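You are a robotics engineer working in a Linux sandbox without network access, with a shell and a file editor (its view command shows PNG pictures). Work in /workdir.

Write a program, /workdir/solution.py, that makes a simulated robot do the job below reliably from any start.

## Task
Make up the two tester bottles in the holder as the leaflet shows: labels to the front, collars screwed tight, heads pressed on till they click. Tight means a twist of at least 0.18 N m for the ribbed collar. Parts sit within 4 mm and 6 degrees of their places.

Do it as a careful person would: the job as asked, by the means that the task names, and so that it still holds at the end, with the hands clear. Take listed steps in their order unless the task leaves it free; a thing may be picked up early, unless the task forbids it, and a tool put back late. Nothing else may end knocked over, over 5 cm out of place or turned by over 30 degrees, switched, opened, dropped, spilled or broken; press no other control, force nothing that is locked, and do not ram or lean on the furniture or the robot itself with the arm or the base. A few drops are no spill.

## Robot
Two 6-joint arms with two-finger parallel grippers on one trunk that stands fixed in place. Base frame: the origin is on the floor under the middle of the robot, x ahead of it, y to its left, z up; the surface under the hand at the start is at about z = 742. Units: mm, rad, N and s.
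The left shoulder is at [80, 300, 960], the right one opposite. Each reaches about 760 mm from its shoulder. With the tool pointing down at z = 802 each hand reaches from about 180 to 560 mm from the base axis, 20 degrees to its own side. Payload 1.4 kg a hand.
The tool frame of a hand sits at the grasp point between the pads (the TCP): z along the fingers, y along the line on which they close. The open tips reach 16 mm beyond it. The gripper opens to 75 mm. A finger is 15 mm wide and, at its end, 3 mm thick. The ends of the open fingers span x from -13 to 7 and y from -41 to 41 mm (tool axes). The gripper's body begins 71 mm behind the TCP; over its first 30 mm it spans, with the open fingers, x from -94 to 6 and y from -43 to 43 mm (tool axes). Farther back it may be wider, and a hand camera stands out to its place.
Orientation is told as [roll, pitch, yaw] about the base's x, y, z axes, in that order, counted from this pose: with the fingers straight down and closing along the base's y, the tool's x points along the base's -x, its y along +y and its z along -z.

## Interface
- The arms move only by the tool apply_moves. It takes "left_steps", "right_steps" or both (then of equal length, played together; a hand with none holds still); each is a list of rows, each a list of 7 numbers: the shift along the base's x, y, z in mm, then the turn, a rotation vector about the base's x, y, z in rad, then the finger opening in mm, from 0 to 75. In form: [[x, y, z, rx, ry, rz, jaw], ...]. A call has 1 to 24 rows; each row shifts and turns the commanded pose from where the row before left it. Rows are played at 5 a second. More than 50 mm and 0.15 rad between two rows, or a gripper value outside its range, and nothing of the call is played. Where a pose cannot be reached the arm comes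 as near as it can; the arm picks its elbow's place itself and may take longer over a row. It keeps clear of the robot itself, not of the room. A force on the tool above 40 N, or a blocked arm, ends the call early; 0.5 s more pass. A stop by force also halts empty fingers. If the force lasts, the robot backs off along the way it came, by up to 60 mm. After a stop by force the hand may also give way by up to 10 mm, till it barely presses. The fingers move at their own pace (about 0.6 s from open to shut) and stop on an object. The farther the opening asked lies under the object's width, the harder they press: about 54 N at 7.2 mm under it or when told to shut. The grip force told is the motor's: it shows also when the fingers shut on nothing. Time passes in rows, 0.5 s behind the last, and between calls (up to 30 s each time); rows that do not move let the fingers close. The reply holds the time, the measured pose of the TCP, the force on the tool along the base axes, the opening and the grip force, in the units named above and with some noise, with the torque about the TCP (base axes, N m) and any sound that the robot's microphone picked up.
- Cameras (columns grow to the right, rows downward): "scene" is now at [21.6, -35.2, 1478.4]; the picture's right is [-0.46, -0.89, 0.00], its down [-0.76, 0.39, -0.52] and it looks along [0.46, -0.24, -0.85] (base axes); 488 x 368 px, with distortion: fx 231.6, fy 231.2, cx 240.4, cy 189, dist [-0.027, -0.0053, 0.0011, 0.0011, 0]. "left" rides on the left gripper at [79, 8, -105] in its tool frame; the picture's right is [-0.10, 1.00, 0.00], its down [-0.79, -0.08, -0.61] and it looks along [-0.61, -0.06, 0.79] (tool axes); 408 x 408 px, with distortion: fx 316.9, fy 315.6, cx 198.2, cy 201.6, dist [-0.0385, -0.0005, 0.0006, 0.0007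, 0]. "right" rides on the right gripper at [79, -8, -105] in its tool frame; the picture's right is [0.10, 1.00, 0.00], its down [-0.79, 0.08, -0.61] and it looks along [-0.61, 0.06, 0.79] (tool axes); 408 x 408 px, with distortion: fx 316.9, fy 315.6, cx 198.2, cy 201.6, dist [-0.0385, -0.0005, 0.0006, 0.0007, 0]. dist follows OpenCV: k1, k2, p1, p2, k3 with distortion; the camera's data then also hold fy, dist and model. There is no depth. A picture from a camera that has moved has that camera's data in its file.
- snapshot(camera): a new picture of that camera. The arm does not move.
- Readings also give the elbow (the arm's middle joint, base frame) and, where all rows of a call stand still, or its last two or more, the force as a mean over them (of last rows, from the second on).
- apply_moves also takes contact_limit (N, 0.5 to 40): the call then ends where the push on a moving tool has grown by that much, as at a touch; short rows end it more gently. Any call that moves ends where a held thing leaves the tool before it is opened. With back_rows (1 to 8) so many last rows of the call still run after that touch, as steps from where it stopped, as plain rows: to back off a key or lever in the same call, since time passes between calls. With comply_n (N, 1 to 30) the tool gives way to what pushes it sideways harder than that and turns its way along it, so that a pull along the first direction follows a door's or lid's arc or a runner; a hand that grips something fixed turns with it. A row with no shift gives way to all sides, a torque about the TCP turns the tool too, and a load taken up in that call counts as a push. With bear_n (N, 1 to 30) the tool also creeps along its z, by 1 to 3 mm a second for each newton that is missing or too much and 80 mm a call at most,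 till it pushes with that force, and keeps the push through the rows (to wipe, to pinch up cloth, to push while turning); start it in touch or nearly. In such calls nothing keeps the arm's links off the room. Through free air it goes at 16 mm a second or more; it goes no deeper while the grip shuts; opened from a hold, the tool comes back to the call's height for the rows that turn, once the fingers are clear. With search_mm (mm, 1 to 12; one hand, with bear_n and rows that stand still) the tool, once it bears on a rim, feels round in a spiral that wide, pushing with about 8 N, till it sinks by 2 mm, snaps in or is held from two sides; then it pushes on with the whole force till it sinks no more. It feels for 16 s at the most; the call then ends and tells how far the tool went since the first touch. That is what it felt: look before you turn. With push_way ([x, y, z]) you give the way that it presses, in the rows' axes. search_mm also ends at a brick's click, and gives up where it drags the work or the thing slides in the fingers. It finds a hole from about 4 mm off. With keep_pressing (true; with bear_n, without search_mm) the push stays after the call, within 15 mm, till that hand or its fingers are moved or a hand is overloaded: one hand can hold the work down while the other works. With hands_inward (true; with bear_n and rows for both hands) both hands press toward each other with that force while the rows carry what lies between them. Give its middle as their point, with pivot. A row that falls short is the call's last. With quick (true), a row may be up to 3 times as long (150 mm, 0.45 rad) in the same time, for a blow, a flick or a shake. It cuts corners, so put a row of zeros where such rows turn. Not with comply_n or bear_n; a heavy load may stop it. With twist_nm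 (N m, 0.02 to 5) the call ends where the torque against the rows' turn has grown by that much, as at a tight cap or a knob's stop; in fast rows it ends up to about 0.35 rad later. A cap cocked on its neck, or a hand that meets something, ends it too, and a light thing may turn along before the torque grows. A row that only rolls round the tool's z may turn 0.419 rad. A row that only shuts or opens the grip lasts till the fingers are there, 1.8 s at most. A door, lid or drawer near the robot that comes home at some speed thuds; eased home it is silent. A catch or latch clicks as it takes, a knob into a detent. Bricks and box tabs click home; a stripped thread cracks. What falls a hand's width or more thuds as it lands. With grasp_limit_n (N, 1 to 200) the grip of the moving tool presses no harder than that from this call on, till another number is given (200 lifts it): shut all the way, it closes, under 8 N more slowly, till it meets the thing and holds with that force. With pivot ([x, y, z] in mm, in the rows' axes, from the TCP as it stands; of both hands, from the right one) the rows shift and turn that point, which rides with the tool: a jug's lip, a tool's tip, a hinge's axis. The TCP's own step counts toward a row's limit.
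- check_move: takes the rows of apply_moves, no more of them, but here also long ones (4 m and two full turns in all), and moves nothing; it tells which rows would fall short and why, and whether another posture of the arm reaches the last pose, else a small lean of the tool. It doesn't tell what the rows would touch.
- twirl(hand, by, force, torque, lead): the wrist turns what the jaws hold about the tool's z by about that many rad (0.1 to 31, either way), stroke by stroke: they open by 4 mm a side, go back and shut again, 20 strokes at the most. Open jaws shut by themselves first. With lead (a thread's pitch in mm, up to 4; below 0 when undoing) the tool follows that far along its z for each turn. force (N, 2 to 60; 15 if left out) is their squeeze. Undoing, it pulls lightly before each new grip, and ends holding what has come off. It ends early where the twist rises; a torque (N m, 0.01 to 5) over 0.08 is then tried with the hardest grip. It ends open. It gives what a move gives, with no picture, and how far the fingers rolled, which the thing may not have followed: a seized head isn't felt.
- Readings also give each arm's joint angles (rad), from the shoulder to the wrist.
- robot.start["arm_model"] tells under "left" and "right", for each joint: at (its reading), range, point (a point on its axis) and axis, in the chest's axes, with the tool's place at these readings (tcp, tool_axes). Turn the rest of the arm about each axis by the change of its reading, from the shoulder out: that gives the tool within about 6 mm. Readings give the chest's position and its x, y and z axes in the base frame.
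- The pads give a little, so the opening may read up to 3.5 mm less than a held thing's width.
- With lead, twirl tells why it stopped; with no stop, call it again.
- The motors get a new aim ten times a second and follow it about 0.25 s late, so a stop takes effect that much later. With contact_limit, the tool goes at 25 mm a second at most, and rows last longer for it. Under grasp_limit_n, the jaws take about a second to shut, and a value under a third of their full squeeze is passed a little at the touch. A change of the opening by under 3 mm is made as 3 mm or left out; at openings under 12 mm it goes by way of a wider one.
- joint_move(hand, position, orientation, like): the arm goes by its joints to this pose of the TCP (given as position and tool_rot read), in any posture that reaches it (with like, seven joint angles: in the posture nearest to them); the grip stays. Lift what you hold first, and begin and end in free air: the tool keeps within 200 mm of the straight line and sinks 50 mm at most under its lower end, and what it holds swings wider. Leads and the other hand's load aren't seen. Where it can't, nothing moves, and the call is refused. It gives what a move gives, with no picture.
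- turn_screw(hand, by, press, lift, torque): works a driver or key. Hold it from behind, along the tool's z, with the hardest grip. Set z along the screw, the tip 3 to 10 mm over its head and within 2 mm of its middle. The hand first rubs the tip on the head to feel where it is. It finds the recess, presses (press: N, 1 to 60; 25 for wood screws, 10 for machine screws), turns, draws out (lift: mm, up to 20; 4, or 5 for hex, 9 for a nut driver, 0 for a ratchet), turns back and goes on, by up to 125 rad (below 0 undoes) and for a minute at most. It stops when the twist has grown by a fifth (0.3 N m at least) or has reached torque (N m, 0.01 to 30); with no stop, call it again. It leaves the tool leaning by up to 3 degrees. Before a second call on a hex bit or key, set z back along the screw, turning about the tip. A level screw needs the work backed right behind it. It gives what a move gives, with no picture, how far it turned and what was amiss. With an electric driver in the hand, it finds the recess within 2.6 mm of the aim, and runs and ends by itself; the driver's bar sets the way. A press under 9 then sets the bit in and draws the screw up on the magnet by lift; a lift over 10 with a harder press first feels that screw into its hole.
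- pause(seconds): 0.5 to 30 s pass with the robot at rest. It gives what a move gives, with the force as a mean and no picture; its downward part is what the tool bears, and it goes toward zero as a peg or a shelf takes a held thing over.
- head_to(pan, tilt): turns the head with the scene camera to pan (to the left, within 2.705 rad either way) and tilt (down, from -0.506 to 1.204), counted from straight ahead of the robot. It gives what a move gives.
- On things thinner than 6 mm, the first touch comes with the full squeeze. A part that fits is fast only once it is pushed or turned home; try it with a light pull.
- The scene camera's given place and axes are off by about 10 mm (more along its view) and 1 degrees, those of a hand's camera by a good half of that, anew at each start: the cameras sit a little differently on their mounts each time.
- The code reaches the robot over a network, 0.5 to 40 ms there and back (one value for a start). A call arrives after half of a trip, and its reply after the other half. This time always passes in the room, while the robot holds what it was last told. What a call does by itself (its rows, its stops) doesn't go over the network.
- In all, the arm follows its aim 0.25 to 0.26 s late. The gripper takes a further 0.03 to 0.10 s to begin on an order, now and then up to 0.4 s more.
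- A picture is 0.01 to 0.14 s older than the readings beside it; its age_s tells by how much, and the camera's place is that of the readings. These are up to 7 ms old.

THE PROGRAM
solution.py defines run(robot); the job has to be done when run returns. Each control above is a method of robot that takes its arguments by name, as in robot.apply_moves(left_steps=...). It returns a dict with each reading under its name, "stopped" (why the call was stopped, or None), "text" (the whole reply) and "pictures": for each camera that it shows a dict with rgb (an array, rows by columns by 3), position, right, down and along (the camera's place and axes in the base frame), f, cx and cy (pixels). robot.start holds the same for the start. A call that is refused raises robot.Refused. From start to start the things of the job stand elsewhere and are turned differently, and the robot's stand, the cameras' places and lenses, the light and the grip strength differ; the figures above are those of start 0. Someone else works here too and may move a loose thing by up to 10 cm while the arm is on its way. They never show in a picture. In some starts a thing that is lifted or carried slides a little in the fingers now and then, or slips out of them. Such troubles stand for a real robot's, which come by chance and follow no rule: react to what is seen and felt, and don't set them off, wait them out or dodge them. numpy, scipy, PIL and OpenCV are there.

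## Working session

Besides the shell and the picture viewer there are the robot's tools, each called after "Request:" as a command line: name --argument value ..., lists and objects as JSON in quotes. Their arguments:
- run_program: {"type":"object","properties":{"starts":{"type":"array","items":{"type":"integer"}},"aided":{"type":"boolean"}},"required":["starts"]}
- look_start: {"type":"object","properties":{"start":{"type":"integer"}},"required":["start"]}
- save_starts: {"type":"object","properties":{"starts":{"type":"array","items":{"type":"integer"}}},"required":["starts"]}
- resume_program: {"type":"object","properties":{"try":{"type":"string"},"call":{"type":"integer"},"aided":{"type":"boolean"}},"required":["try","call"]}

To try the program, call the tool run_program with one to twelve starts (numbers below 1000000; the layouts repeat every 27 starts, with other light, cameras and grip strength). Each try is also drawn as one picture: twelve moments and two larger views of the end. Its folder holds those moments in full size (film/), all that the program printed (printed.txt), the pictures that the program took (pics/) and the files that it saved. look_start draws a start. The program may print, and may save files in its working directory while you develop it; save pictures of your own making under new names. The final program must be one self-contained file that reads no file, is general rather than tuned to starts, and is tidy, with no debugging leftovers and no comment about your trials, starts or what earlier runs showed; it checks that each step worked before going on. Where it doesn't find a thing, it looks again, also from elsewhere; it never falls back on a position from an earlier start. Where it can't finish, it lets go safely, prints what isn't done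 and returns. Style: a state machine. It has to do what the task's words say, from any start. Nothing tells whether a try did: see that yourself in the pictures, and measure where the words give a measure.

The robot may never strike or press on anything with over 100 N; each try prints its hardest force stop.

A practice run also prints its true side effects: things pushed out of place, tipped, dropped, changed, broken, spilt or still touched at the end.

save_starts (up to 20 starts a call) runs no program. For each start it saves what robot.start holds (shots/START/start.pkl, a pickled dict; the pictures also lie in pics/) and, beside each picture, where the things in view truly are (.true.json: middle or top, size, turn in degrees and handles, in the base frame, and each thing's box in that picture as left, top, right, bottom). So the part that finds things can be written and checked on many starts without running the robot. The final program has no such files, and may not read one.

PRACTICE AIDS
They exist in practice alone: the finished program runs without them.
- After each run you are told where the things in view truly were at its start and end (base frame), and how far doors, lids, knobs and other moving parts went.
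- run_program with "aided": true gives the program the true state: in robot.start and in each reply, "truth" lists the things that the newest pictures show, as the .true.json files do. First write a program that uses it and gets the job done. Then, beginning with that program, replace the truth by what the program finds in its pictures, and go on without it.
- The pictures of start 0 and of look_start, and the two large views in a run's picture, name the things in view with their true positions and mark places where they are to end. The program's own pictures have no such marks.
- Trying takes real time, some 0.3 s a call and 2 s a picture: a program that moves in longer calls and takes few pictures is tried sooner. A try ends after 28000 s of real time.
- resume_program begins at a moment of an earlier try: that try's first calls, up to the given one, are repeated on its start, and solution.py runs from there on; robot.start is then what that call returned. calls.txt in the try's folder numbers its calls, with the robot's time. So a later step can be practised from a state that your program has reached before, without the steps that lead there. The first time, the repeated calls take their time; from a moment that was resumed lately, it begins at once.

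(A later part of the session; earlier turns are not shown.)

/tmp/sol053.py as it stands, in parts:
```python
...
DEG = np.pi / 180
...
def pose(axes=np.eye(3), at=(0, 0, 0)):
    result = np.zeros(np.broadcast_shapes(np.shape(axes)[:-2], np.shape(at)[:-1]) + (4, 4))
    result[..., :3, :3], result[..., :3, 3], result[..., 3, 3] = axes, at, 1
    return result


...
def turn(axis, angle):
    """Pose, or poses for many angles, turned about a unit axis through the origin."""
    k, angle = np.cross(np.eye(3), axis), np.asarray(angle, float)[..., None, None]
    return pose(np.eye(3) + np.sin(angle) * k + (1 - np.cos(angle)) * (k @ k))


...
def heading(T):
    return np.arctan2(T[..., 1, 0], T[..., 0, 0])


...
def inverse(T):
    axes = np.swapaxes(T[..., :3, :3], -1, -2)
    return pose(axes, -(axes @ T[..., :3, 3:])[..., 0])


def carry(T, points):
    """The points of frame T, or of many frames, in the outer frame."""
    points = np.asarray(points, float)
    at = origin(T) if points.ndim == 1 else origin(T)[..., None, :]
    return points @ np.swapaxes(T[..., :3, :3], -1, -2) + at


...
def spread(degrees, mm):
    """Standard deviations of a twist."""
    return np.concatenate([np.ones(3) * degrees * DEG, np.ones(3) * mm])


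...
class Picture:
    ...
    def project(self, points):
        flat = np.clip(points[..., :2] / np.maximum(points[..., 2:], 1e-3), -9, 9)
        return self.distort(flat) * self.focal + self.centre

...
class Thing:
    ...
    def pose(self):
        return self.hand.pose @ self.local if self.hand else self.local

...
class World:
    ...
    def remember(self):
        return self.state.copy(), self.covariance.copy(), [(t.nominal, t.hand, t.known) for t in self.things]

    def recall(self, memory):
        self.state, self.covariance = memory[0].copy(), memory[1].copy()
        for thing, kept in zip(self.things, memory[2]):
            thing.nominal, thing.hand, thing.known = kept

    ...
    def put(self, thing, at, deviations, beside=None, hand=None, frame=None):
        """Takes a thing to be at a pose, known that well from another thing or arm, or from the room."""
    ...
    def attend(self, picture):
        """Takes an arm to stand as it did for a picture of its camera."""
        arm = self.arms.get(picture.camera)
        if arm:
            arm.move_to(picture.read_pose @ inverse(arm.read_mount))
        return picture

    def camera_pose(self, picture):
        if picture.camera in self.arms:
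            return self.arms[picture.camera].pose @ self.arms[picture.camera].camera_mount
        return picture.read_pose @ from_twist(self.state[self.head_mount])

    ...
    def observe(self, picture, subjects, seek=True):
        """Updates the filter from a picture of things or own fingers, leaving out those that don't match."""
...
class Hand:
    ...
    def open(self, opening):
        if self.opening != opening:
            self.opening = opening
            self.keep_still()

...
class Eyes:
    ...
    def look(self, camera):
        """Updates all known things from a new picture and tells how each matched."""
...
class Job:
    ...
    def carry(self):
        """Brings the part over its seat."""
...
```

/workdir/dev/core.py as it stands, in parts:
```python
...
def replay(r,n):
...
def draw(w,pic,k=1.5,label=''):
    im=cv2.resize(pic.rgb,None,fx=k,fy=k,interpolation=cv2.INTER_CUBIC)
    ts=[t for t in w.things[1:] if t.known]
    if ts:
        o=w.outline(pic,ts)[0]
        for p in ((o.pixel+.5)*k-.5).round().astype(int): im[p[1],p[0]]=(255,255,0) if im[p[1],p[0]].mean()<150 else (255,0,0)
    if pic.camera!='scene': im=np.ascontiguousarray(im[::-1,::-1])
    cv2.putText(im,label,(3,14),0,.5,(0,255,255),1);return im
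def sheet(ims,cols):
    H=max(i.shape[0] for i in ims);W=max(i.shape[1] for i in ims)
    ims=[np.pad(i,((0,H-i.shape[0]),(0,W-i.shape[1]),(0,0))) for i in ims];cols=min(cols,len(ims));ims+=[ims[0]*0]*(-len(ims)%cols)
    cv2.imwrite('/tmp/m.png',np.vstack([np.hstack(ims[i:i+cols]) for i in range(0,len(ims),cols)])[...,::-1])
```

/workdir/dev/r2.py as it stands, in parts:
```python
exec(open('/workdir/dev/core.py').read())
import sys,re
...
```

View /workdir/runs/054_start235/film.png

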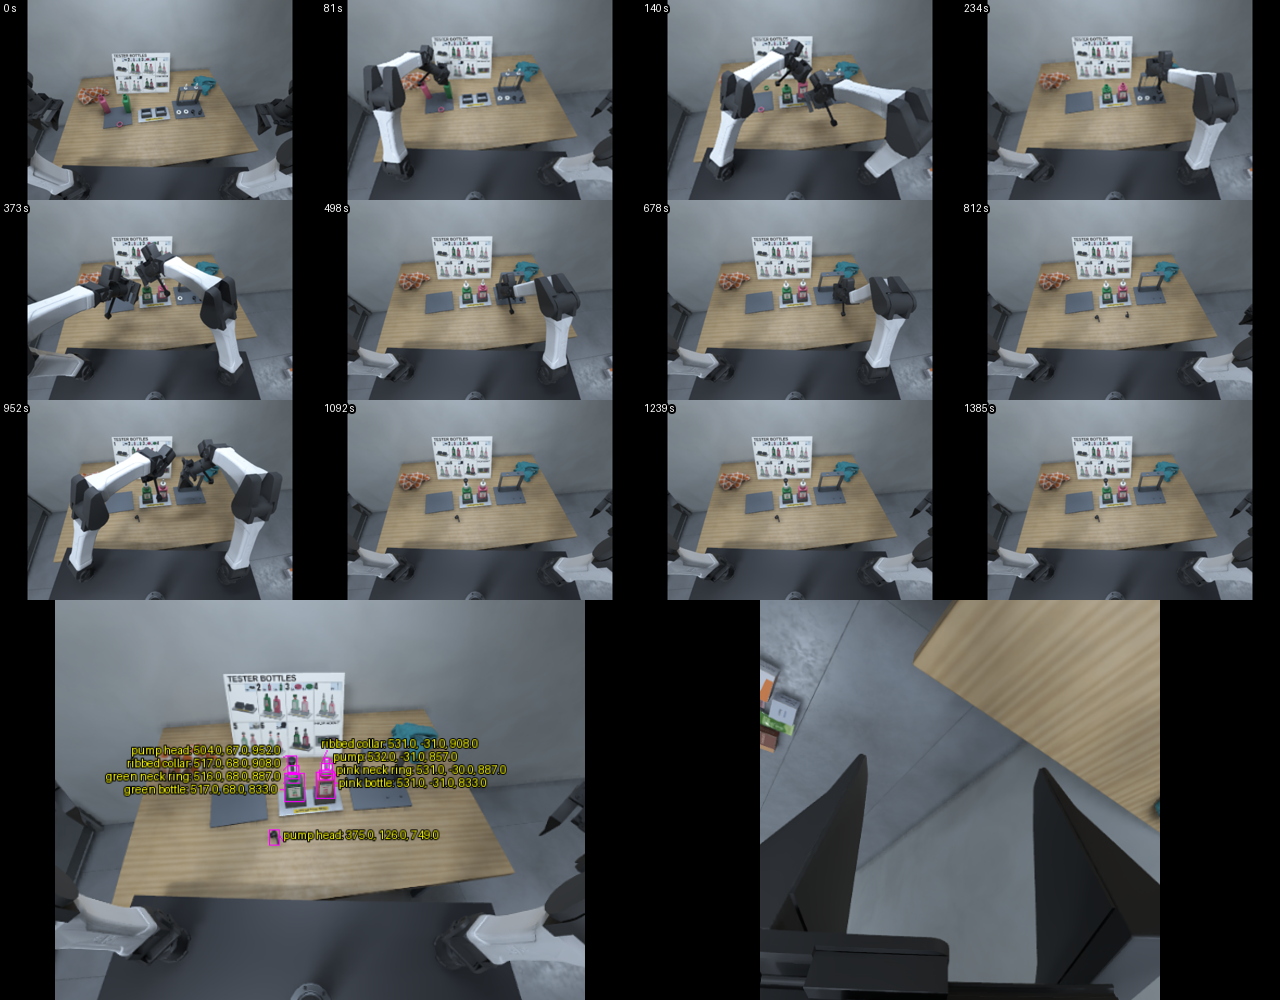

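```bash
cd /workdir && sed -n 596,698p runs/054_start235/log.txt | sed -E 's/(ho|bobo|pubo|grbo|pibo|grri|piri|pu0|pu1|co0|co1)[0-9]+:[0-9]+ //g; s/ M\[[^]]*\]//' | cut -c1-210
```

```text
== CHOOSE step7 collar call477 cpu91
  p181 s he020:92 he120:87 T[ 0.3 -2.5  1.4] T[ 1.1 -2.3  2. ]
== PICK step8 head call478 cpu92
   c479 t664 r n2 d[0. 0. 0.] r[0. 0. 0.] j40  -> [526.  -53.  949.9] F[-0.2  0.4 -1.4] g40.0/0.1  
   c480 t667 r n12 d[  -8.2 -206.8 -146.3] r[  1.8  -0.3 -67.1] j40  -> [ 517.5 -261.3  805. ] F[0.7 1.  1.8] g40.0/0.1  
      lag [-0.8  1.3 -1.4] [ 5.   2.7  4.9 -8.4  6.6  4. ]
  p182 r he0109:84 he1112:48 T[ 1.3 -2.6  1.4] T[ 1.1 -2.3  2. ]
  find he1 False [ 532.4 -308.8  750.2] h123 t0 ([543.0, -313.0, 760.0], 59.0, 0)
   c482 t672 r n4 d[ 14.8   1.7 -23.1] r[ 0.1 -0.1  0. ] j40  -> [ 530.6 -258.7  781.4] F[-2.7 -0.6  2. ] g40.0/0.1  
  p183 r he0116:80 he1117:50 T[ 1.7 -2.5  1.4] T[ 1.1 -2.3  2. ]
   c484 t674 r n4 d[  9.9   2.6 -15.2] r[ 0.1 -0.1  0.2] j40  -> [ 540.4 -255.7  766.7] F[-3.5 -0.3  1.6] g40.0/0.0  
   c485 t675 r n2 d[ 0.3 -0.2 -0.4] r[ 0.  -0.1  0.1] j40  -> [ 541.4 -256.2  765.9] F[-1.7  0.2  0.2] g40.0/0.1  
  p184 r he0129:81 he1118:61 T[ 1.4 -2.6  1.3] T[ 1.1 -2.4  1.9]
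   c487 t677 r n3 d[0. 0. 0.] r[0. 0. 0.] j0 {'grasp_limit_n': 30} -> [ 542.2 -256.1  766. ] F[-2.7 -0.4  3.1] g23.0/29.1  
   c488 t678 r n4 d[ 0.8  0.1 25.2] r[ 0.  -0.3 -0.1] j0  -> [ 541.7 -256.3  790. ] F[ 0.  -0.5 -1.9] g23.0/29.1  
== CHOOSE step8 head call488 cpu96
  p185 s he11:100 inhand[-0.8  0.   5. ] a[-44.1  -0. ] T[ 2.  -2.9  2.8] T[ 1.1 -2.4  2. ]
== CARRY step8 head call489 cpu97
   c490 t682 r n17 d[-29.1 325.9 193.9] r[-0.3 -1.3  0.4] j0  -> [513.3  69.9 985.3] F[-1.1 -1.5 -1.1] g23.0/29.6  
   c491 t687 l n18 d[ 229.1 -326.3  -78.6] r[  -7.2  -33.5 -111.7] j75  -> [460.3 191.  963.9] F[-3.5 -0.8 -0.4] g75.0/0.0  
      lag [-1.4 -3.4 -0.9] [ 10.1  -8.7  17.  -21.2   7.2  19.1]
  p186 l he057:82 he128:66 seat[-1.2 -0.2 24. ] ax[-1.6  1.8] yaw1.6 btilt0.1 inhand[-0.4 -0.1  3.1] a[-43.3   2.1] T[ 1.6 -3.3  3.1]/1 T[ 0.8 -2.4  2.4]
  p187 r he0124:84 seat[-1.1  1.2 23.5] ax[-0.1 -0.1] yaw0.1 btilt0.1 inhand[0.3 0.1 3.6] a[-44.3   0.3] T[ 1.6 -2.5  2.9]/1 T[ 0.7 -3.1  2.5]
  p188 l he059:78 he128:65 seat[-1.6  1.1 23.7] ax[-0.4 -0.2] yaw0.1 btilt0.0 inhand[0.4 0.  3.3] a[-44.2   0.2] T[ 1.2 -2.4  3.4]/1 T[ 0.7 -2.9  2.8]
== PRESS step8 head call494 cpu98
   c495 t689 r n3 d[0. 0. 0.] r[0. 0. 0.] j0 {'grasp_limit_n': 45} -> [513.3  69.3 984.8] F[-2.5 -3.6 -0.2] g23.0/50.1  
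  p189 r he0124:81 seat[-1.5 -0.3 23.2] ax[-0.3  0.3] yaw-0.2 btilt0.0 inhand[0.5 0.  3.3] a[-44.3   0.2] T[ 0.4 -1.6  4.1]/1 T[ 0.7 -2.9  3. ]
!! Trouble its nozzle points another way than it seemed
== RECOVER step8 head call496 cpu100
   c497 t692 l n2 d[0. 0. 0.] r[0. 0. 0.] j75  -> [459.9 190.4 964.1] F[-0.5  0.   0. ] g75.0/0.0  
   c498 t692 r n2 d[0. 0. 0.] r[0. 0. 0.] j0  -> [513.3  69.3 984.8] F[-3.2 -4.4 -1.4] g23.0/49.9  
   c499 t694 r n4 d[ 0.3 -0.7 25.1] r[-0.2 -0.3  0. ] j0  -> [ 513.4   69.5 1011.4] F[-4.9 -4.8 -2.8] g23.0/49.9  
   c500 t698 l n18 d[-229.9  323.4   74.7] r[  7.3  33.4 112.1] j75  -> [ 230.8  512.1 1036.3] F[-1.8 -0.4 -2.2] g75.0/0.1  
      lag [-0.4  2.3  2.3] [ -5.3   6.9 -15.4   7.4   1.9  -0.5]
   c501 t703 r n24 d[-183.8 -556.3   27.9] r[  4.3  28.3 -48.2] j0  -> [ 330.  -486.2 1038.2] F[ 2.1 -2.   1.8] g23.0/49.6  
   c502 t704 r n4 d[-95.6 -16.2  -3.3] r[  6.    2.  -10.5] j0  -> [ 233.3 -503.5 1034.2] F[ 1.1 -1.7  2.9] g23.0/50.0  
== CHOOSE step8 head call502 cpu100
  p190 s he013:63 he120:89 inhand[ 0.1 -0.   3.7] a[-44.4   0.2] T[ 16.8 -10.5  -8.4]/35 T[ 0.6 -2.7  3. ]
== CARRY step8 head call503 cpu100
== SET_ASIDE step8 head call503 cpu100
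   c504 t711 r n24 d[ 205.3  524.9 -199.2] r[  3.7 -26.6  76.9] j0  -> [438.3  22.3 837.3] F[0.8 0.3 1.7] g23.0/49.6  
   c505 t712 r n6 d[-60.9 129.2 -40.4] r[ 5.2 -8.8 14.7] j0  -> [378.7 150.7 795.2] F[ 1.2  2.6 -0.6] g23.0/50.4  
   c506 t717 l n20 d[ 105.1 -219.7 -243.2] r[ -20.3  -32.7 -119.3] j75  -> [334.7 293.7 794.5] F[-0.3 -0.3  1.8] g75.0/0.1  
      lag [ 1.2 -1.3 -1.4] [ 7.6  6.4 -1.7 -9.1  2.8  5.6]
  p191 l he045:65 he11:73 inhand[ 0.2 -0.   3.6] a[-44.4   0.2] T[10.2 20.5  3.8]/1 T[ 0.6 -2.7  2.9]
  p192 r he0117:83 inhand[0.  0.1 3.9] a[-44.6   0.1] T[10.2 20.9  3.9]/1 T[ 0.6 -2.6  2.9]
  p193 l he045:66 he12:50 inhand[0.1 0.1 3.8] a[-44.6   0.2] T[10.1 20.8  3.8]/1 T[ 0.6 -2.6  2.8]
  p193 l he047:69 inhand[-0.3  0.1  3.9] a[-45.3  -1.2] T[10.8 21.   4.1]/1 T[ 0.6 -2.6  2.8]
   c510 t720 r n6 d[  0.6  -0.9 -24.6] r[ 0.1 -0.5  0.6] j0  -> [379.4 149.1 769.6] F[-0.9 -3.3  1.3] g23.0/49.6  
  p194 r he0117:71 inhand[-0.1  0.1  4. ] a[-44.8   0.1] T[10.1 20.7  3.9]/1 T[ 0.6 -2.6  2.8]
  p194 r he0112:70 inhand[-0.8  0.2  4.9] a[-44.8  -0.2] T[11.1 21.6  3.9]/1 T[ 0.6 -2.6  2.8]
  p195 l he043:54 he18:95 inhand[-0.1  0.1  4. ] a[-44.8   0.1] T[10.  20.7  3.9]/1 T[ 0.6 -2.6  2.8]
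  p195 l he045:64 inhand[-0.7  0.4  4. ] a[-43.8  -2.9] T[10.3 21.3  5.1]/1 T[ 0.6 -2.6  2.8]
   c513 t723 r n8 d[-0.  -0.5 -5.9] r[-3.  -1.3  1.1] j0  -> [379.  149.1 765.3] F[-0.5 -1.6  1.9] g23.0/49.9  
   c514 t724 r n2 d[0. 0. 0.] r[0. 0. 0.] j40  -> [379.2 149.  765.3] F[-0.3 -1.1  2. ] g40.0/0.0  
   c515 t726 r n5 d[-17.8 -16.1  38.3] r[ 0.1  0.  -0. ] j40  -> [361.3 132.5 803.1] F[ 3.1  5.1 -2.9] g40.0/0.0  
  p196 r he0113:33 T[ 5.  34.   9.7]/72 T[ 0.6 -2.6  2.8]
== CHOOSE step8 head call516 cpu103
  p197 s he116:70
== LOCATE step8 head call517 cpu104
   c518 t731 r n23 d[-127.3 -636.8  232.7] r[ -2.4  26.5 -97.8] j40  -> [ 234.2 -505.2 1036. ] F[ 1.8 -2.   1.7] g40.0/0.0  
   c519 t734 l n12 d[ -30.8 -106.   102.4] r[40.9 32.8 44. ] j75  -> [305.2 186.6 897.1] F[ 1.8  0.  -1.7] g75.0/0.2  
  p198 l grbo6:80
  hints [373.6 125.7 752.5] ([375.0, 126.0, 749.0], -29.0, 72)
   c521 t738 l n10 d[ 45.8  28.6 -60.2] r[ -7.5  -8.4 -55.5] j75  -> [350.1 215.7 837.6] F[ 0.2 -0.7  0.7] g75.0/0.1  
  p199 l bobo90:91
   c523 t742 l n15 d[ -66.7 -116.9    0.3] r[-0.6 -2.3 90.1] j75  -> [283.4  99.  837.1] F[-1.9  1.1  0.1] g75.0/0.1  
  p200 l grbo3:55
   c525 t745 l n8 d[25.5 63.1 15.2] r[  3.8  12.7 -44.8] j75  -> [309.4 161.4 851.9] F[-3.4  1.5  0.2] g75.0/0.1  
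  p201 l bobo46:95
  find he0 True [383.1 140.1 752.1] h25 t74 ([375.0, 126.0, 749.0], -29.0, 72)
== PICK step8 head call526 cpu120
   c527 t769 l n13 d[-78.7 352.5 186.2] r[  3.3 -14.4  80.4] j75  -> [ 229.3  513.6 1036.6] F[-0.3  0.3 -1.2] g75.0/0.1  
      lag [1.2 0.6 1.6] [  0.8   4.8 -10.9   5.   -1.3   3. ]
   c528 t772 r n13 d[ 280.1  213.3 -227. ] r[-16.6 -19.2  14.8] j40  -> [ 514.1 -290.   808.3] F[-3.2 -0.1  1.9] g40.0/0.0  
  p202 r he196:72 T[-2.4 -7.1  2.2] T[ 0.6 -2.1  2.9]
!! Trouble its nozzle points another way than it seemed
== RECOVER step8 head call529 cpu129
   c530 t775 l n2 d[0. 0. 0.] r[0. 0. 0.] j75  -> [ 229.3  513.7 1036.6] F[-0.6  1.2 -1.1] g75.0/0.1  
   c531 t776 r n2 d[0. 0. 0.] r[0. 0. 0.] j40  -> [ 514.4 -289.4  808.3] F[-2.7 -0.8 -0.4] g40.0/0.1  
   c532 t779 r n13 d[-281.2 -213.5  226.2] r[ 16.7  19.3 -15.2] j40  -> [ 232.8 -503.7 1034. ] F[-3.   1.6 -3.8] g40.0/0.1  
== CHOOSE step8 head call532 cpu129
  p203 s he021:94 he119:94 T[ 1.5 -2.9  2.2] T[ 0.6 -2.1  3. ]
== PICK step8 head call533 cpu130
   c534 t790 r n13 d[ 284.1  201.5 -224.1] r[ -7.2 -12.9  38.9] j40  -> [ 518.4 -302.   811.9] F[-4.3 -0.7  1.2] g40.0/0.0  
      lag [-1.4 -0.6 -1.4] [ 0.7 -0.8  8.1 -6.5  5.8  1.8]
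  p204 r he1101:92 T[ 1.4 -2.2  2.2] T[ 0.6 -2.1  3. ]
   c536 t793 r n4 d[  7.9  -1.4 -26.7] r[-0.1  0.1 -1. ] j40  -> [ 525.1 -304.1  784.5] F[-0.4  0.5  1.1] g40.0/0.2  
  p205 r he1105:92 T[ 1.6 -2.2  2.2] T[ 0.6 -2.1  3. ]
   c538 t794 r n4 d[  6.1  -1.1 -16.9] r[ 0.1 -0.  -0. ] j40  -> [ 530.3 -305.5  767.2] F[-1.8  0.6  1.1] g40.0/0.1  
   c539 t795 r n2 d[0.4 0.2 0.3] r[ 0.1 -0.1 -0. ] j40  -> [ 531.5 -304.6  768.3] F[-0.3 -0.2 -0.2] g40.0/0.2  
  p206 r he1104:89 T[ 1.6 -2.2  2.2] T[ 0.6 -2.   3. ]
   c541 t797 r n3 d[0. 0. 0.] r[0. 0. 0.] j0 {'grasp_limit_n': 30} -> [ 531.7 -304.8  768.2] F[-0.4 -0.5  0.9] g23.0/29.5  
   c542 t798 r n4 d[ 0.2  0.1 25.3] r[ 0.2 -0.1 -0.1] j0  -> [ 531.6 -305.2  791.8] F[ 1.4  0.  -0.7] g23.0/29.2  
== CHOOSE step8 head call542 cpu139
  p207 s he021:93 he19:58 inhand[-0.7 -0.   6.5] a[-28.7  -0. ] T[ 1.7 -3.6  2.8] T[ 0.7 -2.   3.1]
== SET_ASIDE step8 head call543 cpu139
   c544 t805 r n24 d[-165.4  267.4    6.6] r[  3.9  12.2 110.8] j0  -> [366.8 -37.8 800.5] F[-0.5 -0.1  2.1] g0.0/0.0 stopped in row 24 (right hand): the held thing left the tool; the comm 
!! Trouble the right arm stopped in row 24 (right hand): the held thing left the tool; the commanded pose is now the meas
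== RECOVER step8 head call544 cpu139
   c545 t806 l n2 d[0. 0. 0.] r[0. 0. 0.] j75  -> [ 229.   513.9 1036.4] F[0.5 1.6 0.9] g75.0/0.0  
   c546 t806 r n2 d[0. 0. 0.] r[0. 0. 0.] j0  -> [367.  -37.7 800.6] F[-1.8 -1.4  0.4] g0.0/0.0  
   c547 t812 r n23 d[-133.5 -466.3  234.6] r[ -11.9    8.3 -147.7] j0  -> [ 234.2 -502.8 1035.3] F[-2.2  1.4 -1.5] g0.0/0.0  
```

```bash
cd /workdir && cat src/f_planner.py
```

```text
# ------------------------------------------------------------------------------------- planning

WIDE_OPEN, TOPPLED = 75.0, 40 * DEG
USUAL_LEANS, ALL_LEANS = np.arange(0, 61, 10), np.arange(-165, 181, 15)


class Trouble(Exception):
    """Something did not go as planned; the job takes stock and tries again."""


@dataclass
class Hold:
    """How a kind of part is gripped: at what height and width, how hard, and where on the pads.
    A spare hold only serves to bring it to where a proper one can be taken."""
    height: float
    width: float
    force: float
    pad: tuple
    azimuths: tuple = tuple(range(0, 360, 10))
    spare: bool = False
    slack: float = 16.0

    @property
    def opening(self):
        return self.width + self.slack

    def grips(self, leans):
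        """Tool poses in the part's frame, by lean and azimuth."""
        axes = leaning(np.array(self.azimuths) * DEG, np.array(leans)[:, None] * DEG)
        return shift(self.height * Z) @ axes @ shift(-np.array(self.pad))


@dataclass
class Step:
    """One part of the leaflet: its seat in the frame of its base, the heights above the seat at which it
    has to pass something narrow, and the height at which it rests until it is screwed or pressed home."""
    part: Thing
    holds: tuple
    base: Thing
    seat: np.ndarray
    gates: tuple
    proud: float = 0.0
    placed: bool = False
    done: bool = False
    setbacks: int = 0
    picks: int = 0

    def __str__(self):
        return f"{self.part.name} for the {self.base.name}"

    @property
    def hold(self):
        return self.holds[0]

    @property
    def entry(self):
        return self.gates[0]

    @property
    def goal(self):
        return self.base.pose @ self.seat

    @property
    def offset(self):
        return inverse(self.goal) @ self.part.pose

    @property
    def toppled(self):
        return tilt(self.part.pose) > TOPPLED

    def leans(self, hold):
        return ALL_LEANS if self.toppled or hold.spare else USUAL_LEANS

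    def is_in(self):
        """Whether the part has passed its first gate."""
        return np.linalg.norm(origin(self.offset)[:2]) < 10 and origin(self.offset)[2] < self.entry

    def sits(self, proud=0.0):
        """Whether the part is at its seat, or at most so far above it."""
        middle = carry(self.offset, self.hold.height * Z) - self.hold.height * Z
        return (np.linalg.norm(middle[:2]) < 4 and -3 < middle[2] < proud + 3 and tilt(self.offset) < 6 * DEG
                and (self.part.shape.round or abs(heading(self.offset)) < 5 * DEG))


@dataclass
class Transfer:
    """An arm and a grip that bring a part to its seat, or else to a stop for a new grip: on the table,
    or in the air, where the other hand takes it over with the sequel."""
    arm: Arm
    hold: Hold
    grip: np.ndarray
    stop: np.ndarray = None
    cost: float = 0.0
    sequel: "Transfer" = None


def cheapest(transfers):
    return min((each for each in transfers if each and np.isfinite(each.cost)), key=lambda each: each.cost, default=None)


def backed_off(tool, mm=45):
    """Where the tool comes from and leaves to: back along the fingers and, in their plane, somewhat up."""
    return tool @ shift(mm * unit(0.6 * tool[..., 2, :3] * (X + Z) - Z))


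def finger_balls(opening):
    return np.vstack([shape.balls + [0, side * opening / 2, 0, 0] for side, shape in FINGERS.items()])


class Planner:
    JOINT_WEIGHTS = np.array([450, 400, 350, 220, 170, 100])
    HOVER = 12.0

    def __init__(self, world):
        self.world, self.arms = world, list(world.arms.values())

    def obstacles(self, without=()):
        """The bodies to stay well clear of, and the floors that fingertips may come close to."""
        world = self.world
        flat = [(TABLE, world.table), (BOTTLE_BOARD, world.bottle_board), (RACK_BOARD, world.pump_board), (PEGS, world.pump_board)]
        walls = world.scenery([*without, *(thing for _, thing in flat)])
        return (walls + [(RACK, world.pump_board.pose)] * world.pump_board.known,
                [(shape, thing.pose) for shape, thing in flat if thing.known])

    @staticmethod
    def gap_to(bodies, centres, radii, limit):
        result = np.full(centres.shape[:-2], float(limit))
        for shape, T in bodies:
            result = np.minimum(result, (shape.distance(carry(inverse(T), centres), radii + limit) - radii).min(-1))
        return result

    def clearance(self, arm, joints, opening=None, touching=(), mate=None, limit=60):
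        """The arm's room at many joint readings: to walls, and to floors and the bodies it is to touch.
        The other arm is where it stands, unless its bodies are given as the mate."""
        held = [thing for thing in self.world.things if thing.hand is arm]
        opening = arm.gap if opening is None else opening
        hand = np.vstack([finger_balls(opening)] + [shape.balls + [0, 0, 0, 4] for shape in (PALM, HAND_CAMERA)]
                         + [np.column_stack([carry(thing.local, thing.shape.balls[:, :3]), thing.shape.balls[:, 3]])
                            for thing in held if thing not in touching])
        frames = arm.frames(joints)
        centres = np.concatenate([carry(frames[-1], hand[:, :3])]
                                 + [carry(frame, link.balls[:, :3]) for link, frame in zip(LINKS, frames[1:])], -2)
        radii = np.concatenate([hand[:, 3]] + [link.balls[:, 3] for link in LINKS])
        walls, floors = self.obstacles([*held, *touching])
        walls += self.world.other(arm).bulk() if mate is None else mate
        floors += [(thing.shape, thing.pose) for thing in touching if thing not in held]
        upper_arm = len(hand) + np.arange(len(LINKS[0].balls))
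        trunk = self.gap_to([(TRUNK, arm.stand())], np.delete(centres, upper_arm, -2), np.delete(radii, upper_arm), 1)
        return np.where(trunk > 0, self.gap_to(walls, centres, radii, limit), trunk), self.gap_to(floors, centres, radii, limit)

    def finger_room(self, bodies, tools, hold):
        """The room that the fingers have at tool poses when they are shut for a hold."""
        shut = finger_balls(hold.width)
        return self.gap_to(bodies, carry(tools, shut[:, :3]), shut[:, 3], 20)

    @staticmethod
    def strain(arm, tools):
        """How awkward tool poses are for an arm; infinite out of reach."""
        joints = arm.solve(tools)
        room = joint_room(joints)
        cost = 0.15 / np.maximum(room, 0.01) + 0.3 * (joints[..., 4] - np.pi / 2) ** 2 + 0.15 * joints[..., 5] ** 2
        return np.where(room > 0.07, cost, np.inf)

    def handling_cost(self, arm, tools, rise, hold, touching, mate=()):
        """Cost of gripping or letting go at tool poses, with the ways in and out; infinite where it can't be."""
        cost = self.strain(arm, tools)
        tools, mate = tools[np.isfinite(cost)], [(shape, poses[np.isfinite(cost)]) for shape, poses in mate]
        ways = np.stack([backed_off(tools, 20), backed_off(tools),
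                         *(shift(height * Z) @ tools for height in np.linspace(0, rise, 3 + int(rise / 60)))])
        walls, floors = np.min(self.clearance(arm, arm.solve(ways), hold.opening, touching, mate, 20), 1)
        floors = np.minimum(floors, self.finger_room(self.obstacles()[1] + mate, tools, hold))
        cramped = np.where((walls > 1.5) & (floors > 0), 8 / np.maximum(walls, 1) + 3 / np.clip(floors, 0.3, 3) - 1, np.inf)
        cost[np.isfinite(cost)] = self.strain(arm, ways).max(0) + cramped
        return cost

    def lift_height(self, part):
        """How far a part has to rise before it can move aside freely."""
        walls, heights = self.obstacles([part])[0], np.arange(15.0, 200, 5)
        steps = np.array([10, 20])[:, None, None] * compass(8) + heights[:, None, None, None] * Z
        room = self.gap_to(walls, carry(shift(steps) @ part.pose, part.shape.balls[:, :3]), part.shape.balls[:, 3], 10)
        return heights[(room > 4).all(1).any(1).argmax()] + 10

    def grip_costs(self, tools, rise, hold, touching):
        return np.array([self.handling_cost(arm, tools, rise, hold, touching) for arm in self.arms])

    def ways_on(self, step, hold, grips, stops):
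        """What it costs each arm to bring a part on with each grip: first straight to its seat, then by way
        of each stop and the cheapest chain of grips from there."""
        seats = self.grip_costs(step.goal @ grips, step.entry + self.HOVER, hold, [step.part, *self.world.stack_on(step.base)])
        at_stops = np.reshape([self.grip_costs(stop @ grips, 30, hold, [step.part]) + 6 * tilt(stop) for stop in stops],
                              (-1, *seats.shape))
        if hold.spare:
            return np.concatenate([seats[None] + np.inf, at_stops + 4])
        if step.part.shape.round:
            seats[:] = seats.min(2, keepdims=True)
        after = np.inf
        for _ in range(3):
            onward = np.minimum(seats, (at_stops + after).min(0, initial=np.inf))
            after = 2 + (at_stops + onward).min((1, 2, 3), keepdims=True)
        return np.concatenate([seats[None], at_stops + after])

    def transfer(self, step, hold):
        """The cheapest way to take a part up with a hold; None if there is none. After setbacks, chance has a say."""
        part, leans, stops = step.part, step.leans(hold), []
        grips = hold.grips(leans)
        picks = self.grip_costs(part.pose @ grips, self.lift_height(part), hold, [part])
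        picks += (((leans - 30) / 40) ** 2).clip(0, 1)[:, None] + self.world.random.uniform(0, step.setbacks, picks.shape)
        picks[:, self.finger_room(part.bodies(), part.pose @ grips, hold) < -2.5] = np.inf
        if not np.isfinite(picks.min()):
            return None
        if hold.spare:
            able = np.isfinite(picks.min(0))
            grips, picks = grips[None, able], picks[:, None, able]
        costs = picks + self.ways_on(step, hold, grips, stops)
        if costs.min() > 7:
            stops = self.stops(part)
            costs = picks + self.ways_on(step, hold, grips, stops)
        if not np.isfinite(costs.min()):
            return self.handover(step, hold, grips.reshape(-1, 4, 4), picks.reshape(2, -1))
        stop, arm, lean, azimuth = np.unravel_index(costs.argmin(), costs.shape)
        return Transfer(self.arms[arm], hold, grips[lean, azimuth], [None, *stops][stop], costs.min())

    def meetings(self, part, giver, grips, takes, count=40000):
        """Random poses of a part in the air, each with a grip for the giver and one for the other hand that both can reach."""
        random, middle = self.world.random, (330, 0, origin(self.world.table.pose)[2] + 320)
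        grip, take = random.integers(len(grips), size=count), random.integers(len(takes), size=count)
        places = pose(Rotation.from_quat(random.normal(size=(count, 4))).as_matrix(), middle + random.uniform(-60, 60, (count, 3)))
        places = places @ shift(-origin(takes[take]))
        strain = self.strain(giver, places @ grips[grip]) + self.strain(self.world.other(giver), places @ takes[take])
        able = np.flatnonzero((strain < 5) & (angle_between(z_axis(grips[grip]), z_axis(takes[take])) > 70 * DEG))[:1500]
        able = able[self.gap_to(self.obstacles([part])[0], carry(places[able], part.shape.balls[:, :3]), part.shape.balls[:, 3], 40) > 30]
        return places[able], grip[able], take[able]

    def handover(self, step, hold, grips, picks):
        """The cheapest way to hold a part out so that the other hand can take it properly; None if there is none."""
        part, stops, takes, options = step.part, self.stops(step.part), step.hold.grips(USUAL_LEANS), []
        ways, takes = self.ways_on(step, step.hold, takes, stops).reshape(len(stops) + 1, 2, -1), takes.reshape(-1, 4, 4)
        for first, second in [(0, 1), (1, 0)] * 2:
            giver, taker, before, after = self.arms[first], self.arms[second], picks[first], ways[:, second]
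            given, taken = np.flatnonzero(np.isfinite(before)), np.flatnonzero(np.isfinite(after.min(0)))
            if not len(given) or not len(taken):
                continue
            places, grip, take = self.meetings(part, giver, grips[given], takes[taken])
            grip, take = given[grip], taken[take]
            giving, taking = places @ grips[grip], places @ takes[take]
            costs = (before[grip] + after.min(0)[take]
                     + self.handling_cost(giver, giving, 0, hold, [part], taker.bulk_at(taker.solve(taking), step.hold.width))
                     + self.handling_cost(taker, taking, 0, step.hold, [part], giver.bulk_at(giver.solve(giving), hold.width)))
            for best in np.argsort(costs)[:1]:
                sequel = Transfer(taker, step.hold, takes[take[best]], [None, *stops][after[:, take[best]].argmin()])
                options.append(Transfer(giver, hold, grips[grip[best]], places[best], costs[best], sequel))
        return cheapest(options)

    @staticmethod
    def rake_strokes(part, azimuth, length):
        """For many attitudes of the shut fingers, the poses in which they come in over a part, dip behind its far
        edge and draw it toward an azimuth."""
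        way, corners = carry(turn(Z, azimuth), X), carry(part.pose, part.shape.corners)
        slants, rolls, leans = (grid.ravel() * DEG for grid in np.meshgrid((25, 40, 50, 57), (-90, 90), range(-10, 51, 10)))
        faces, tips = turn(Z, azimuth) @ turn(Y, slants), finger_balls(0)
        tools = shift(corners.mean(0)) @ faces @ leaning(rolls, leans) @ shift((3, 0, -8))
        lowest = (carry(tools, tips[:, :3])[..., 2] - tips[:, 3]).min(1)
        tools = shift(np.outer(corners[:, 2].max() - 7 - lowest, Z)) @ tools
        behind = (7 - np.einsum("nci,ni->nc", corners - origin(tools)[:, None], faces[:, :3, 0]).min(1)) / np.cos(slants)
        over, out = 12 * Z, (length + 5) * way
        path = np.array([out + 30 * way + 4 * over, out + over, over, 0 * Z, out])
        return shift(path[:, None] - np.outer(behind, way)) @ tools

    def rake(self, step):
        """An arm, its poses and the part's shift for drawing a part to where it can be gripped; None if it can't be."""
        part, options = step.part, []
        hold = step.holds[:2][-1] if step.toppled else step.hold
        grips = hold.grips(step.leans(hold))
        walls, floors = self.obstacles([part])
        for azimuth, length in itertools.product(np.arange(0, 360, 15) * DEG, (25, 40, 55, 70)):
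            run = carry(turn(Z, azimuth), np.outer(np.linspace(0, length, 10), X))
            swept = carry(shift(run) @ part.pose, part.shape.balls[:, :3]), part.shape.balls[:, 3]
            if any((gaps < max(gaps[0], -3) - 1).any() for gaps in (self.gap_to(walls, *swept, 9), self.gap_to(floors, *swept, 0))):
                continue
            grip = self.grip_costs(shift(run[-1]) @ part.pose @ grips, 25, hold, [part]).min()
            for arm in self.arms if np.isfinite(grip) else ():
                strokes = self.rake_strokes(part, azimuth, length)
                ways = np.linspace(strokes[:-1], strokes[1:], 4, axis=1)
                room, under = np.min(self.clearance(arm, arm.solve(ways), 0, [part], [], 20), 2)
                cost = self.strain(arm, strokes).max(0) + 30 / np.maximum(room.min(0), 1) + grip + length / 100
                cost[(room.min(0) < 3) | (under[:-1].min(0) < 0)] = np.inf
                options.append((cost.min(), arm, strokes[:, cost.argmin()], run[-1]))
        cost, *best = min(options, key=lambda option: option[0], default=[np.inf])
        return best if np.isfinite(cost) else None

    def stroke(self, step):
        """An arm and a row of grips, clockwise about the seat, with which a part is screwed on."""
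        tools, options = shift(origin(step.goal)) @ step.hold.grips(range(10, 61, 10))[:, ::-1], []
        for arm in self.arms:
            cost = self.handling_cost(arm, tools, step.proud, step.hold, self.world.stack_on(step.base))
            for count in range(4, 13):
                windows = (np.arange(cost.shape[1])[:, None] + np.arange(count)) % cost.shape[1]
                total = cost[:, windows].max(-1) + 30 / count
                lean, first = np.unravel_index(total.argmin(), total.shape)
                options.append((total.min(), arm, tools[lean, windows[first]]))
        cost, arm, tools = min(options, key=lambda option: option[0])
        if not np.isfinite(cost):
            raise Trouble(f"no room to turn the {step.part.name}")
        return arm, tools

    def free_spots(self, part):
        """Places on the table, in front of the work, with room all around."""
        top = origin(self.world.table.pose)[2]
        spots = np.array([(x, y, top) for x in range(240, 460, 20) for y in range(-360, 361, 20)], float)
        walls, floors = self.obstacles([part])
        need = max(60, 15 + np.ptp(carry(part.shape.attitudes[0], part.shape.corners)[:, :2], axis=0).max() / 2)
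        return spots[self.gap_to(walls + floors[1:], spots[:, None] + 4 * Z, np.zeros(1), need) >= need]

    def stops(self, part, lying_too=False):
        """Poses on the table in which a part can be put down."""
        spots = self.free_spots(part)
        spots = [spots[np.linalg.norm(spots[:, :2] - wish, axis=1).argmin()]
                 for wish in ((340, 0), (380, 160), (380, -160), (380, 340), (380, -340)) if len(spots)]
        return np.reshape([shift(spot) @ turn(Z, np.arange(0, 360, 30) * DEG) @ attitude for spot in spots
                           for attitude in part.shape.attitudes if lying_too or tilt(attitude) < TOPPLED], (-1, 4, 4))

    def nearest_stop(self, part, hold):
        """The pose on the table, or just over it, that a held part is most easily put down in."""
        stops = np.vstack([shift(height * Z) @ self.stops(part, True) for height in (0, 4, 10)])
        lowest = carry(stops, part.shape.corners)[..., 2].min(1)
        cost = self.handling_cost(part.hand, stops @ inverse(part.local), 30, hold, [part]) + 10 * tilt(stops) + lowest
        if not np.isfinite(cost).any():
            raise Trouble(f"no room to put the {part.name} down")
        return stops[cost.argmin()]

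    def route(self, arm, goal, margin):
        """Joint waypoints to a goal that keep a margin from everything, but for the first and last stretch;
        if need be, a narrower one."""
        ends = np.array([arm.joints, goal])
        at_ends = np.minimum(*self.clearance(arm, ends, limit=margin))

        def distance(a, b):
            return np.linalg.norm((a - b) * self.JOINT_WEIGHTS, axis=-1)

        def free(joints):
            need = np.minimum(margin, (at_ends - 2 + 0.1 * distance(joints[:, None], ends)).min(1))
            return np.minimum(*self.clearance(arm, joints, limit=margin)) >= need

        def passable(a, b):
            return free(np.linspace(a, b, int(distance(a, b) / 12) + 2)).all()

        if passable(*ends):
            return ends
        random, tools = self.world.random, arm.frames(ends)[-1]
        inward = unit((origin(arm.foot) - origin(tools)) * [1, 1, 0])
        vias = [shift(up * Z + back * inward) @ tools for up in (0, 60, 130, 220) for back in (0, 70, 150) if up or back]
        between = arm.frames(np.linspace(*ends, 60))[-1]
        vias.append(stepped(between, random.normal((0, -0.1, 0, -70, 0, 90), (0.1, 0.2, 0.2, 70, 70, 70), (60, 6))))
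        vias = arm.solve(np.vstack(vias))
        vias = vias[joint_room(vias) > 0.05]
        nodes = np.vstack([ends, vias[free(vias)]])
        lengths, checked = distance(nodes[:, None], nodes) + 40, set()
        for _ in range(400):
            before = dijkstra(lengths, indices=1, return_predecessors=True)[1]
            if before[0] < 0:
                break
            chain = [0]
            while chain[-1] != 1:
                chain.append(before[chain[-1]])
            for a, b in zip(chain, chain[1:]):
                if (a, b) not in checked and not passable(nodes[a], nodes[b]):
                    lengths[a, b] = lengths[b, a] = 0
                    break
                checked.add((a, b))
            else:
                return nodes[chain]
        if margin > 8:
            return self.route(arm, goal, margin / 2)
        raise Trouble(f"no free way for the {arm.name} arm")

    def viewpoint(self, arm, points, azimuth, distance, margin, dip=35 * DEG, behind=()):
        """A tool pose whose camera sees the points, looking as nearly as may be from the wished side and distance."""
        ranges, dips, azimuths = (grid.ravel() for grid in np.meshgrid(
            distance * np.array([0.85, 1, 1.2, 1.5, 1.9]), np.arange(5, 66, 12) * DEG, azimuth + np.arange(-120, 121, 15) * DEG))
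        cameras = leaning(azimuths, 52 * DEG - dips) @ arm.camera_mount
        eyes = points.mean(0) - ranges[:, None] * z_axis(cameras)
        tools = pose(cameras[:, :3, :3], eyes) @ inverse(arm.camera_mount)
        cost = (self.strain(arm, tools) + 2.5 * np.abs(np.log(ranges / distance))
                + 1.5 * (azimuths - azimuth) ** 2 + 2 * (dips - dip) ** 2)
        able = np.flatnonzero(np.isfinite(cost))
        able = able[np.minimum(*self.clearance(arm, arm.solve(tools[able]), WIDE_OPEN, limit=margin)) >= margin]
        able = able[np.argsort(cost[able])][:40]
        if not len(able):
            return None
        bodies = self.world.scenery(behind) + self.world.other(arm).bulk()
        hidden = [np.mean(cast(bodies, eye, unit(points - eye))[0] < np.linalg.norm(points - eye, axis=1) - 3) for eye in eyes[able]]
        return tools[able[np.argmin(cost[able] + 6 * np.array(hidden))]]
```

```bash
cd /workdir && cat > dev/h1.py <<'E'
exec(open('/workdir/dev/core.py').read())
import sys
ims=[]
for a in sys.argv[1:]:
    r,n=a.split(':')
    job,pic=replay(r,n);w=job.world;thing=job.step.part
    job.eyes.snapshot=lambda c:w.attend(pic)
    job.eyes.look(pic.camera)
    c=pic.project(carry(inverse(w.camera_pose(pic)),carry(thing.pose,12*Z)));c=((408-c)*3).astype(int)
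    crop=lambda im:im[max(c[1]-190,0):c[1]+190,max(c[0]-190,0):c[0]+190].copy()
    ims.append(crop((255*(cv2.resize(pic.rgb,None,fx=3,fy=3,interpolation=cv2.INTER_CUBIC)[::-1,::-1]/255)**.6).astype('u1')))
    before,front=w.remember(),thing.pose[:3,0];h0=heading(thing.pose);R=[]
    for angle in range(0,360,20):
        w.put(thing,thing.pose@turn(Z,angle*DEG),spread((0,0,8),(1,1,0)),thing,thing.hand)
        m=w.observe(pic,[thing])[thing]
        R.append((m.due*(m.share-.5),f"{(heading(thing.pose)-h0)/DEG%360:.0f}:{m.due}/{m.share:.2f}={m.due*(m.share-.5):.0f}",crop(draw(w,pic,3))));w.recall(before)
    print(a,' '.join(x[1] for x in R))
    ims+=[R[0][2],max(R[1:],key=lambda x:x[0])[2]]
sheet(ims,3)
E
grep -B1 "nozzle" runs/054_start9118/log.txt | cut -c1-60; python3 dev/h1.py 054_235:189 054_235:202 054_9118:$(grep -B1 -m1 "nozzle" runs/054_start9118/log.txt | head -1 | awk '{print substr($1,2)}'); sed -n 194,203p src/b_shapes.py
```

```text
  p214 r grri8:91 piri7:84 pu066:80 co0100:90 co126:85 he012
!! Trouble its nozzle points another way than it seemed
054_235:189 349:131/0.69=25 19:129/0.72=29 37:149/0.63=20 67:142/0.64=20 78:139/0.64=20 106:138/0.71=29 119:130/0.71=27 139:114/0.78=32 160:99/0.85=35 180:96/0.85=34 200:104/0.83=34 220:97/0.85=34 228:113/0.83=37 255:134/0.71=29 282:139/0.65=21 307:145/0.64=20 319:147/0.61=17 347:137/0.71=28
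054_235:202 359:89/0.74=21 26:84/0.92=35 26:83/0.93=36 66:103/0.68=18 78:105/0.63=14 101:115/0.57=8 126:118/0.56=7 140:125/0.55=6 163:118/0.61=13 194:105/0.66=16 204:113/0.61=12 212:107/0.59=10 237:117/0.66=19 253:120/0.68=22 270:116/0.60=12 302:120/0.63=16 330:106/0.67=18 345:100/0.73=23
054_9118:214 15:123/0.74=30 19:127/0.73=29 25:132/0.70=27 55:135/0.67=23 80:130/0.66=21 104:131/0.71=27 114:122/0.75=30 140:104/0.80=31 160:91/0.85=32 180:94/0.87=35 200:99/0.84=33 217:93/0.87=35 240:114/0.77=31 261:128/0.73=29 279:129/0.67=21 299:133/0.65=20 336:135/0.72=30 342:131/0.72=29
HEAD = Shape([barrel("black", 0, 11, 8.3, rims=(True, False)), barrel("black", 11, 21, 12, rims=(True, False)),
              barrel("black", 21, 22, 12, 11.2, rims=(False, True)),
              pipe("black", (-11.5, 0, 16.5), (-30.5, 0, 16.5), 3.5, ()),
              pipe("black", (-30, 0, 16.6), (-36.3, 0, 12.6), 3.4, (False, True))],
             [[(0, 0, 8, 8), (0, 0, 13, 12)], beads((-14, 0, 16.5), (-35, 0, 14), 4)],
             [Z, (0.24, 1, 0), (0.24, -1, 0), -Z, (0.34, 0, 1)])


def bottle_body(paint, wide=9.9, narrow=3.7):
    """A box with widely rounded sides and shoulder, and a narrowly rounded foot."""
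```

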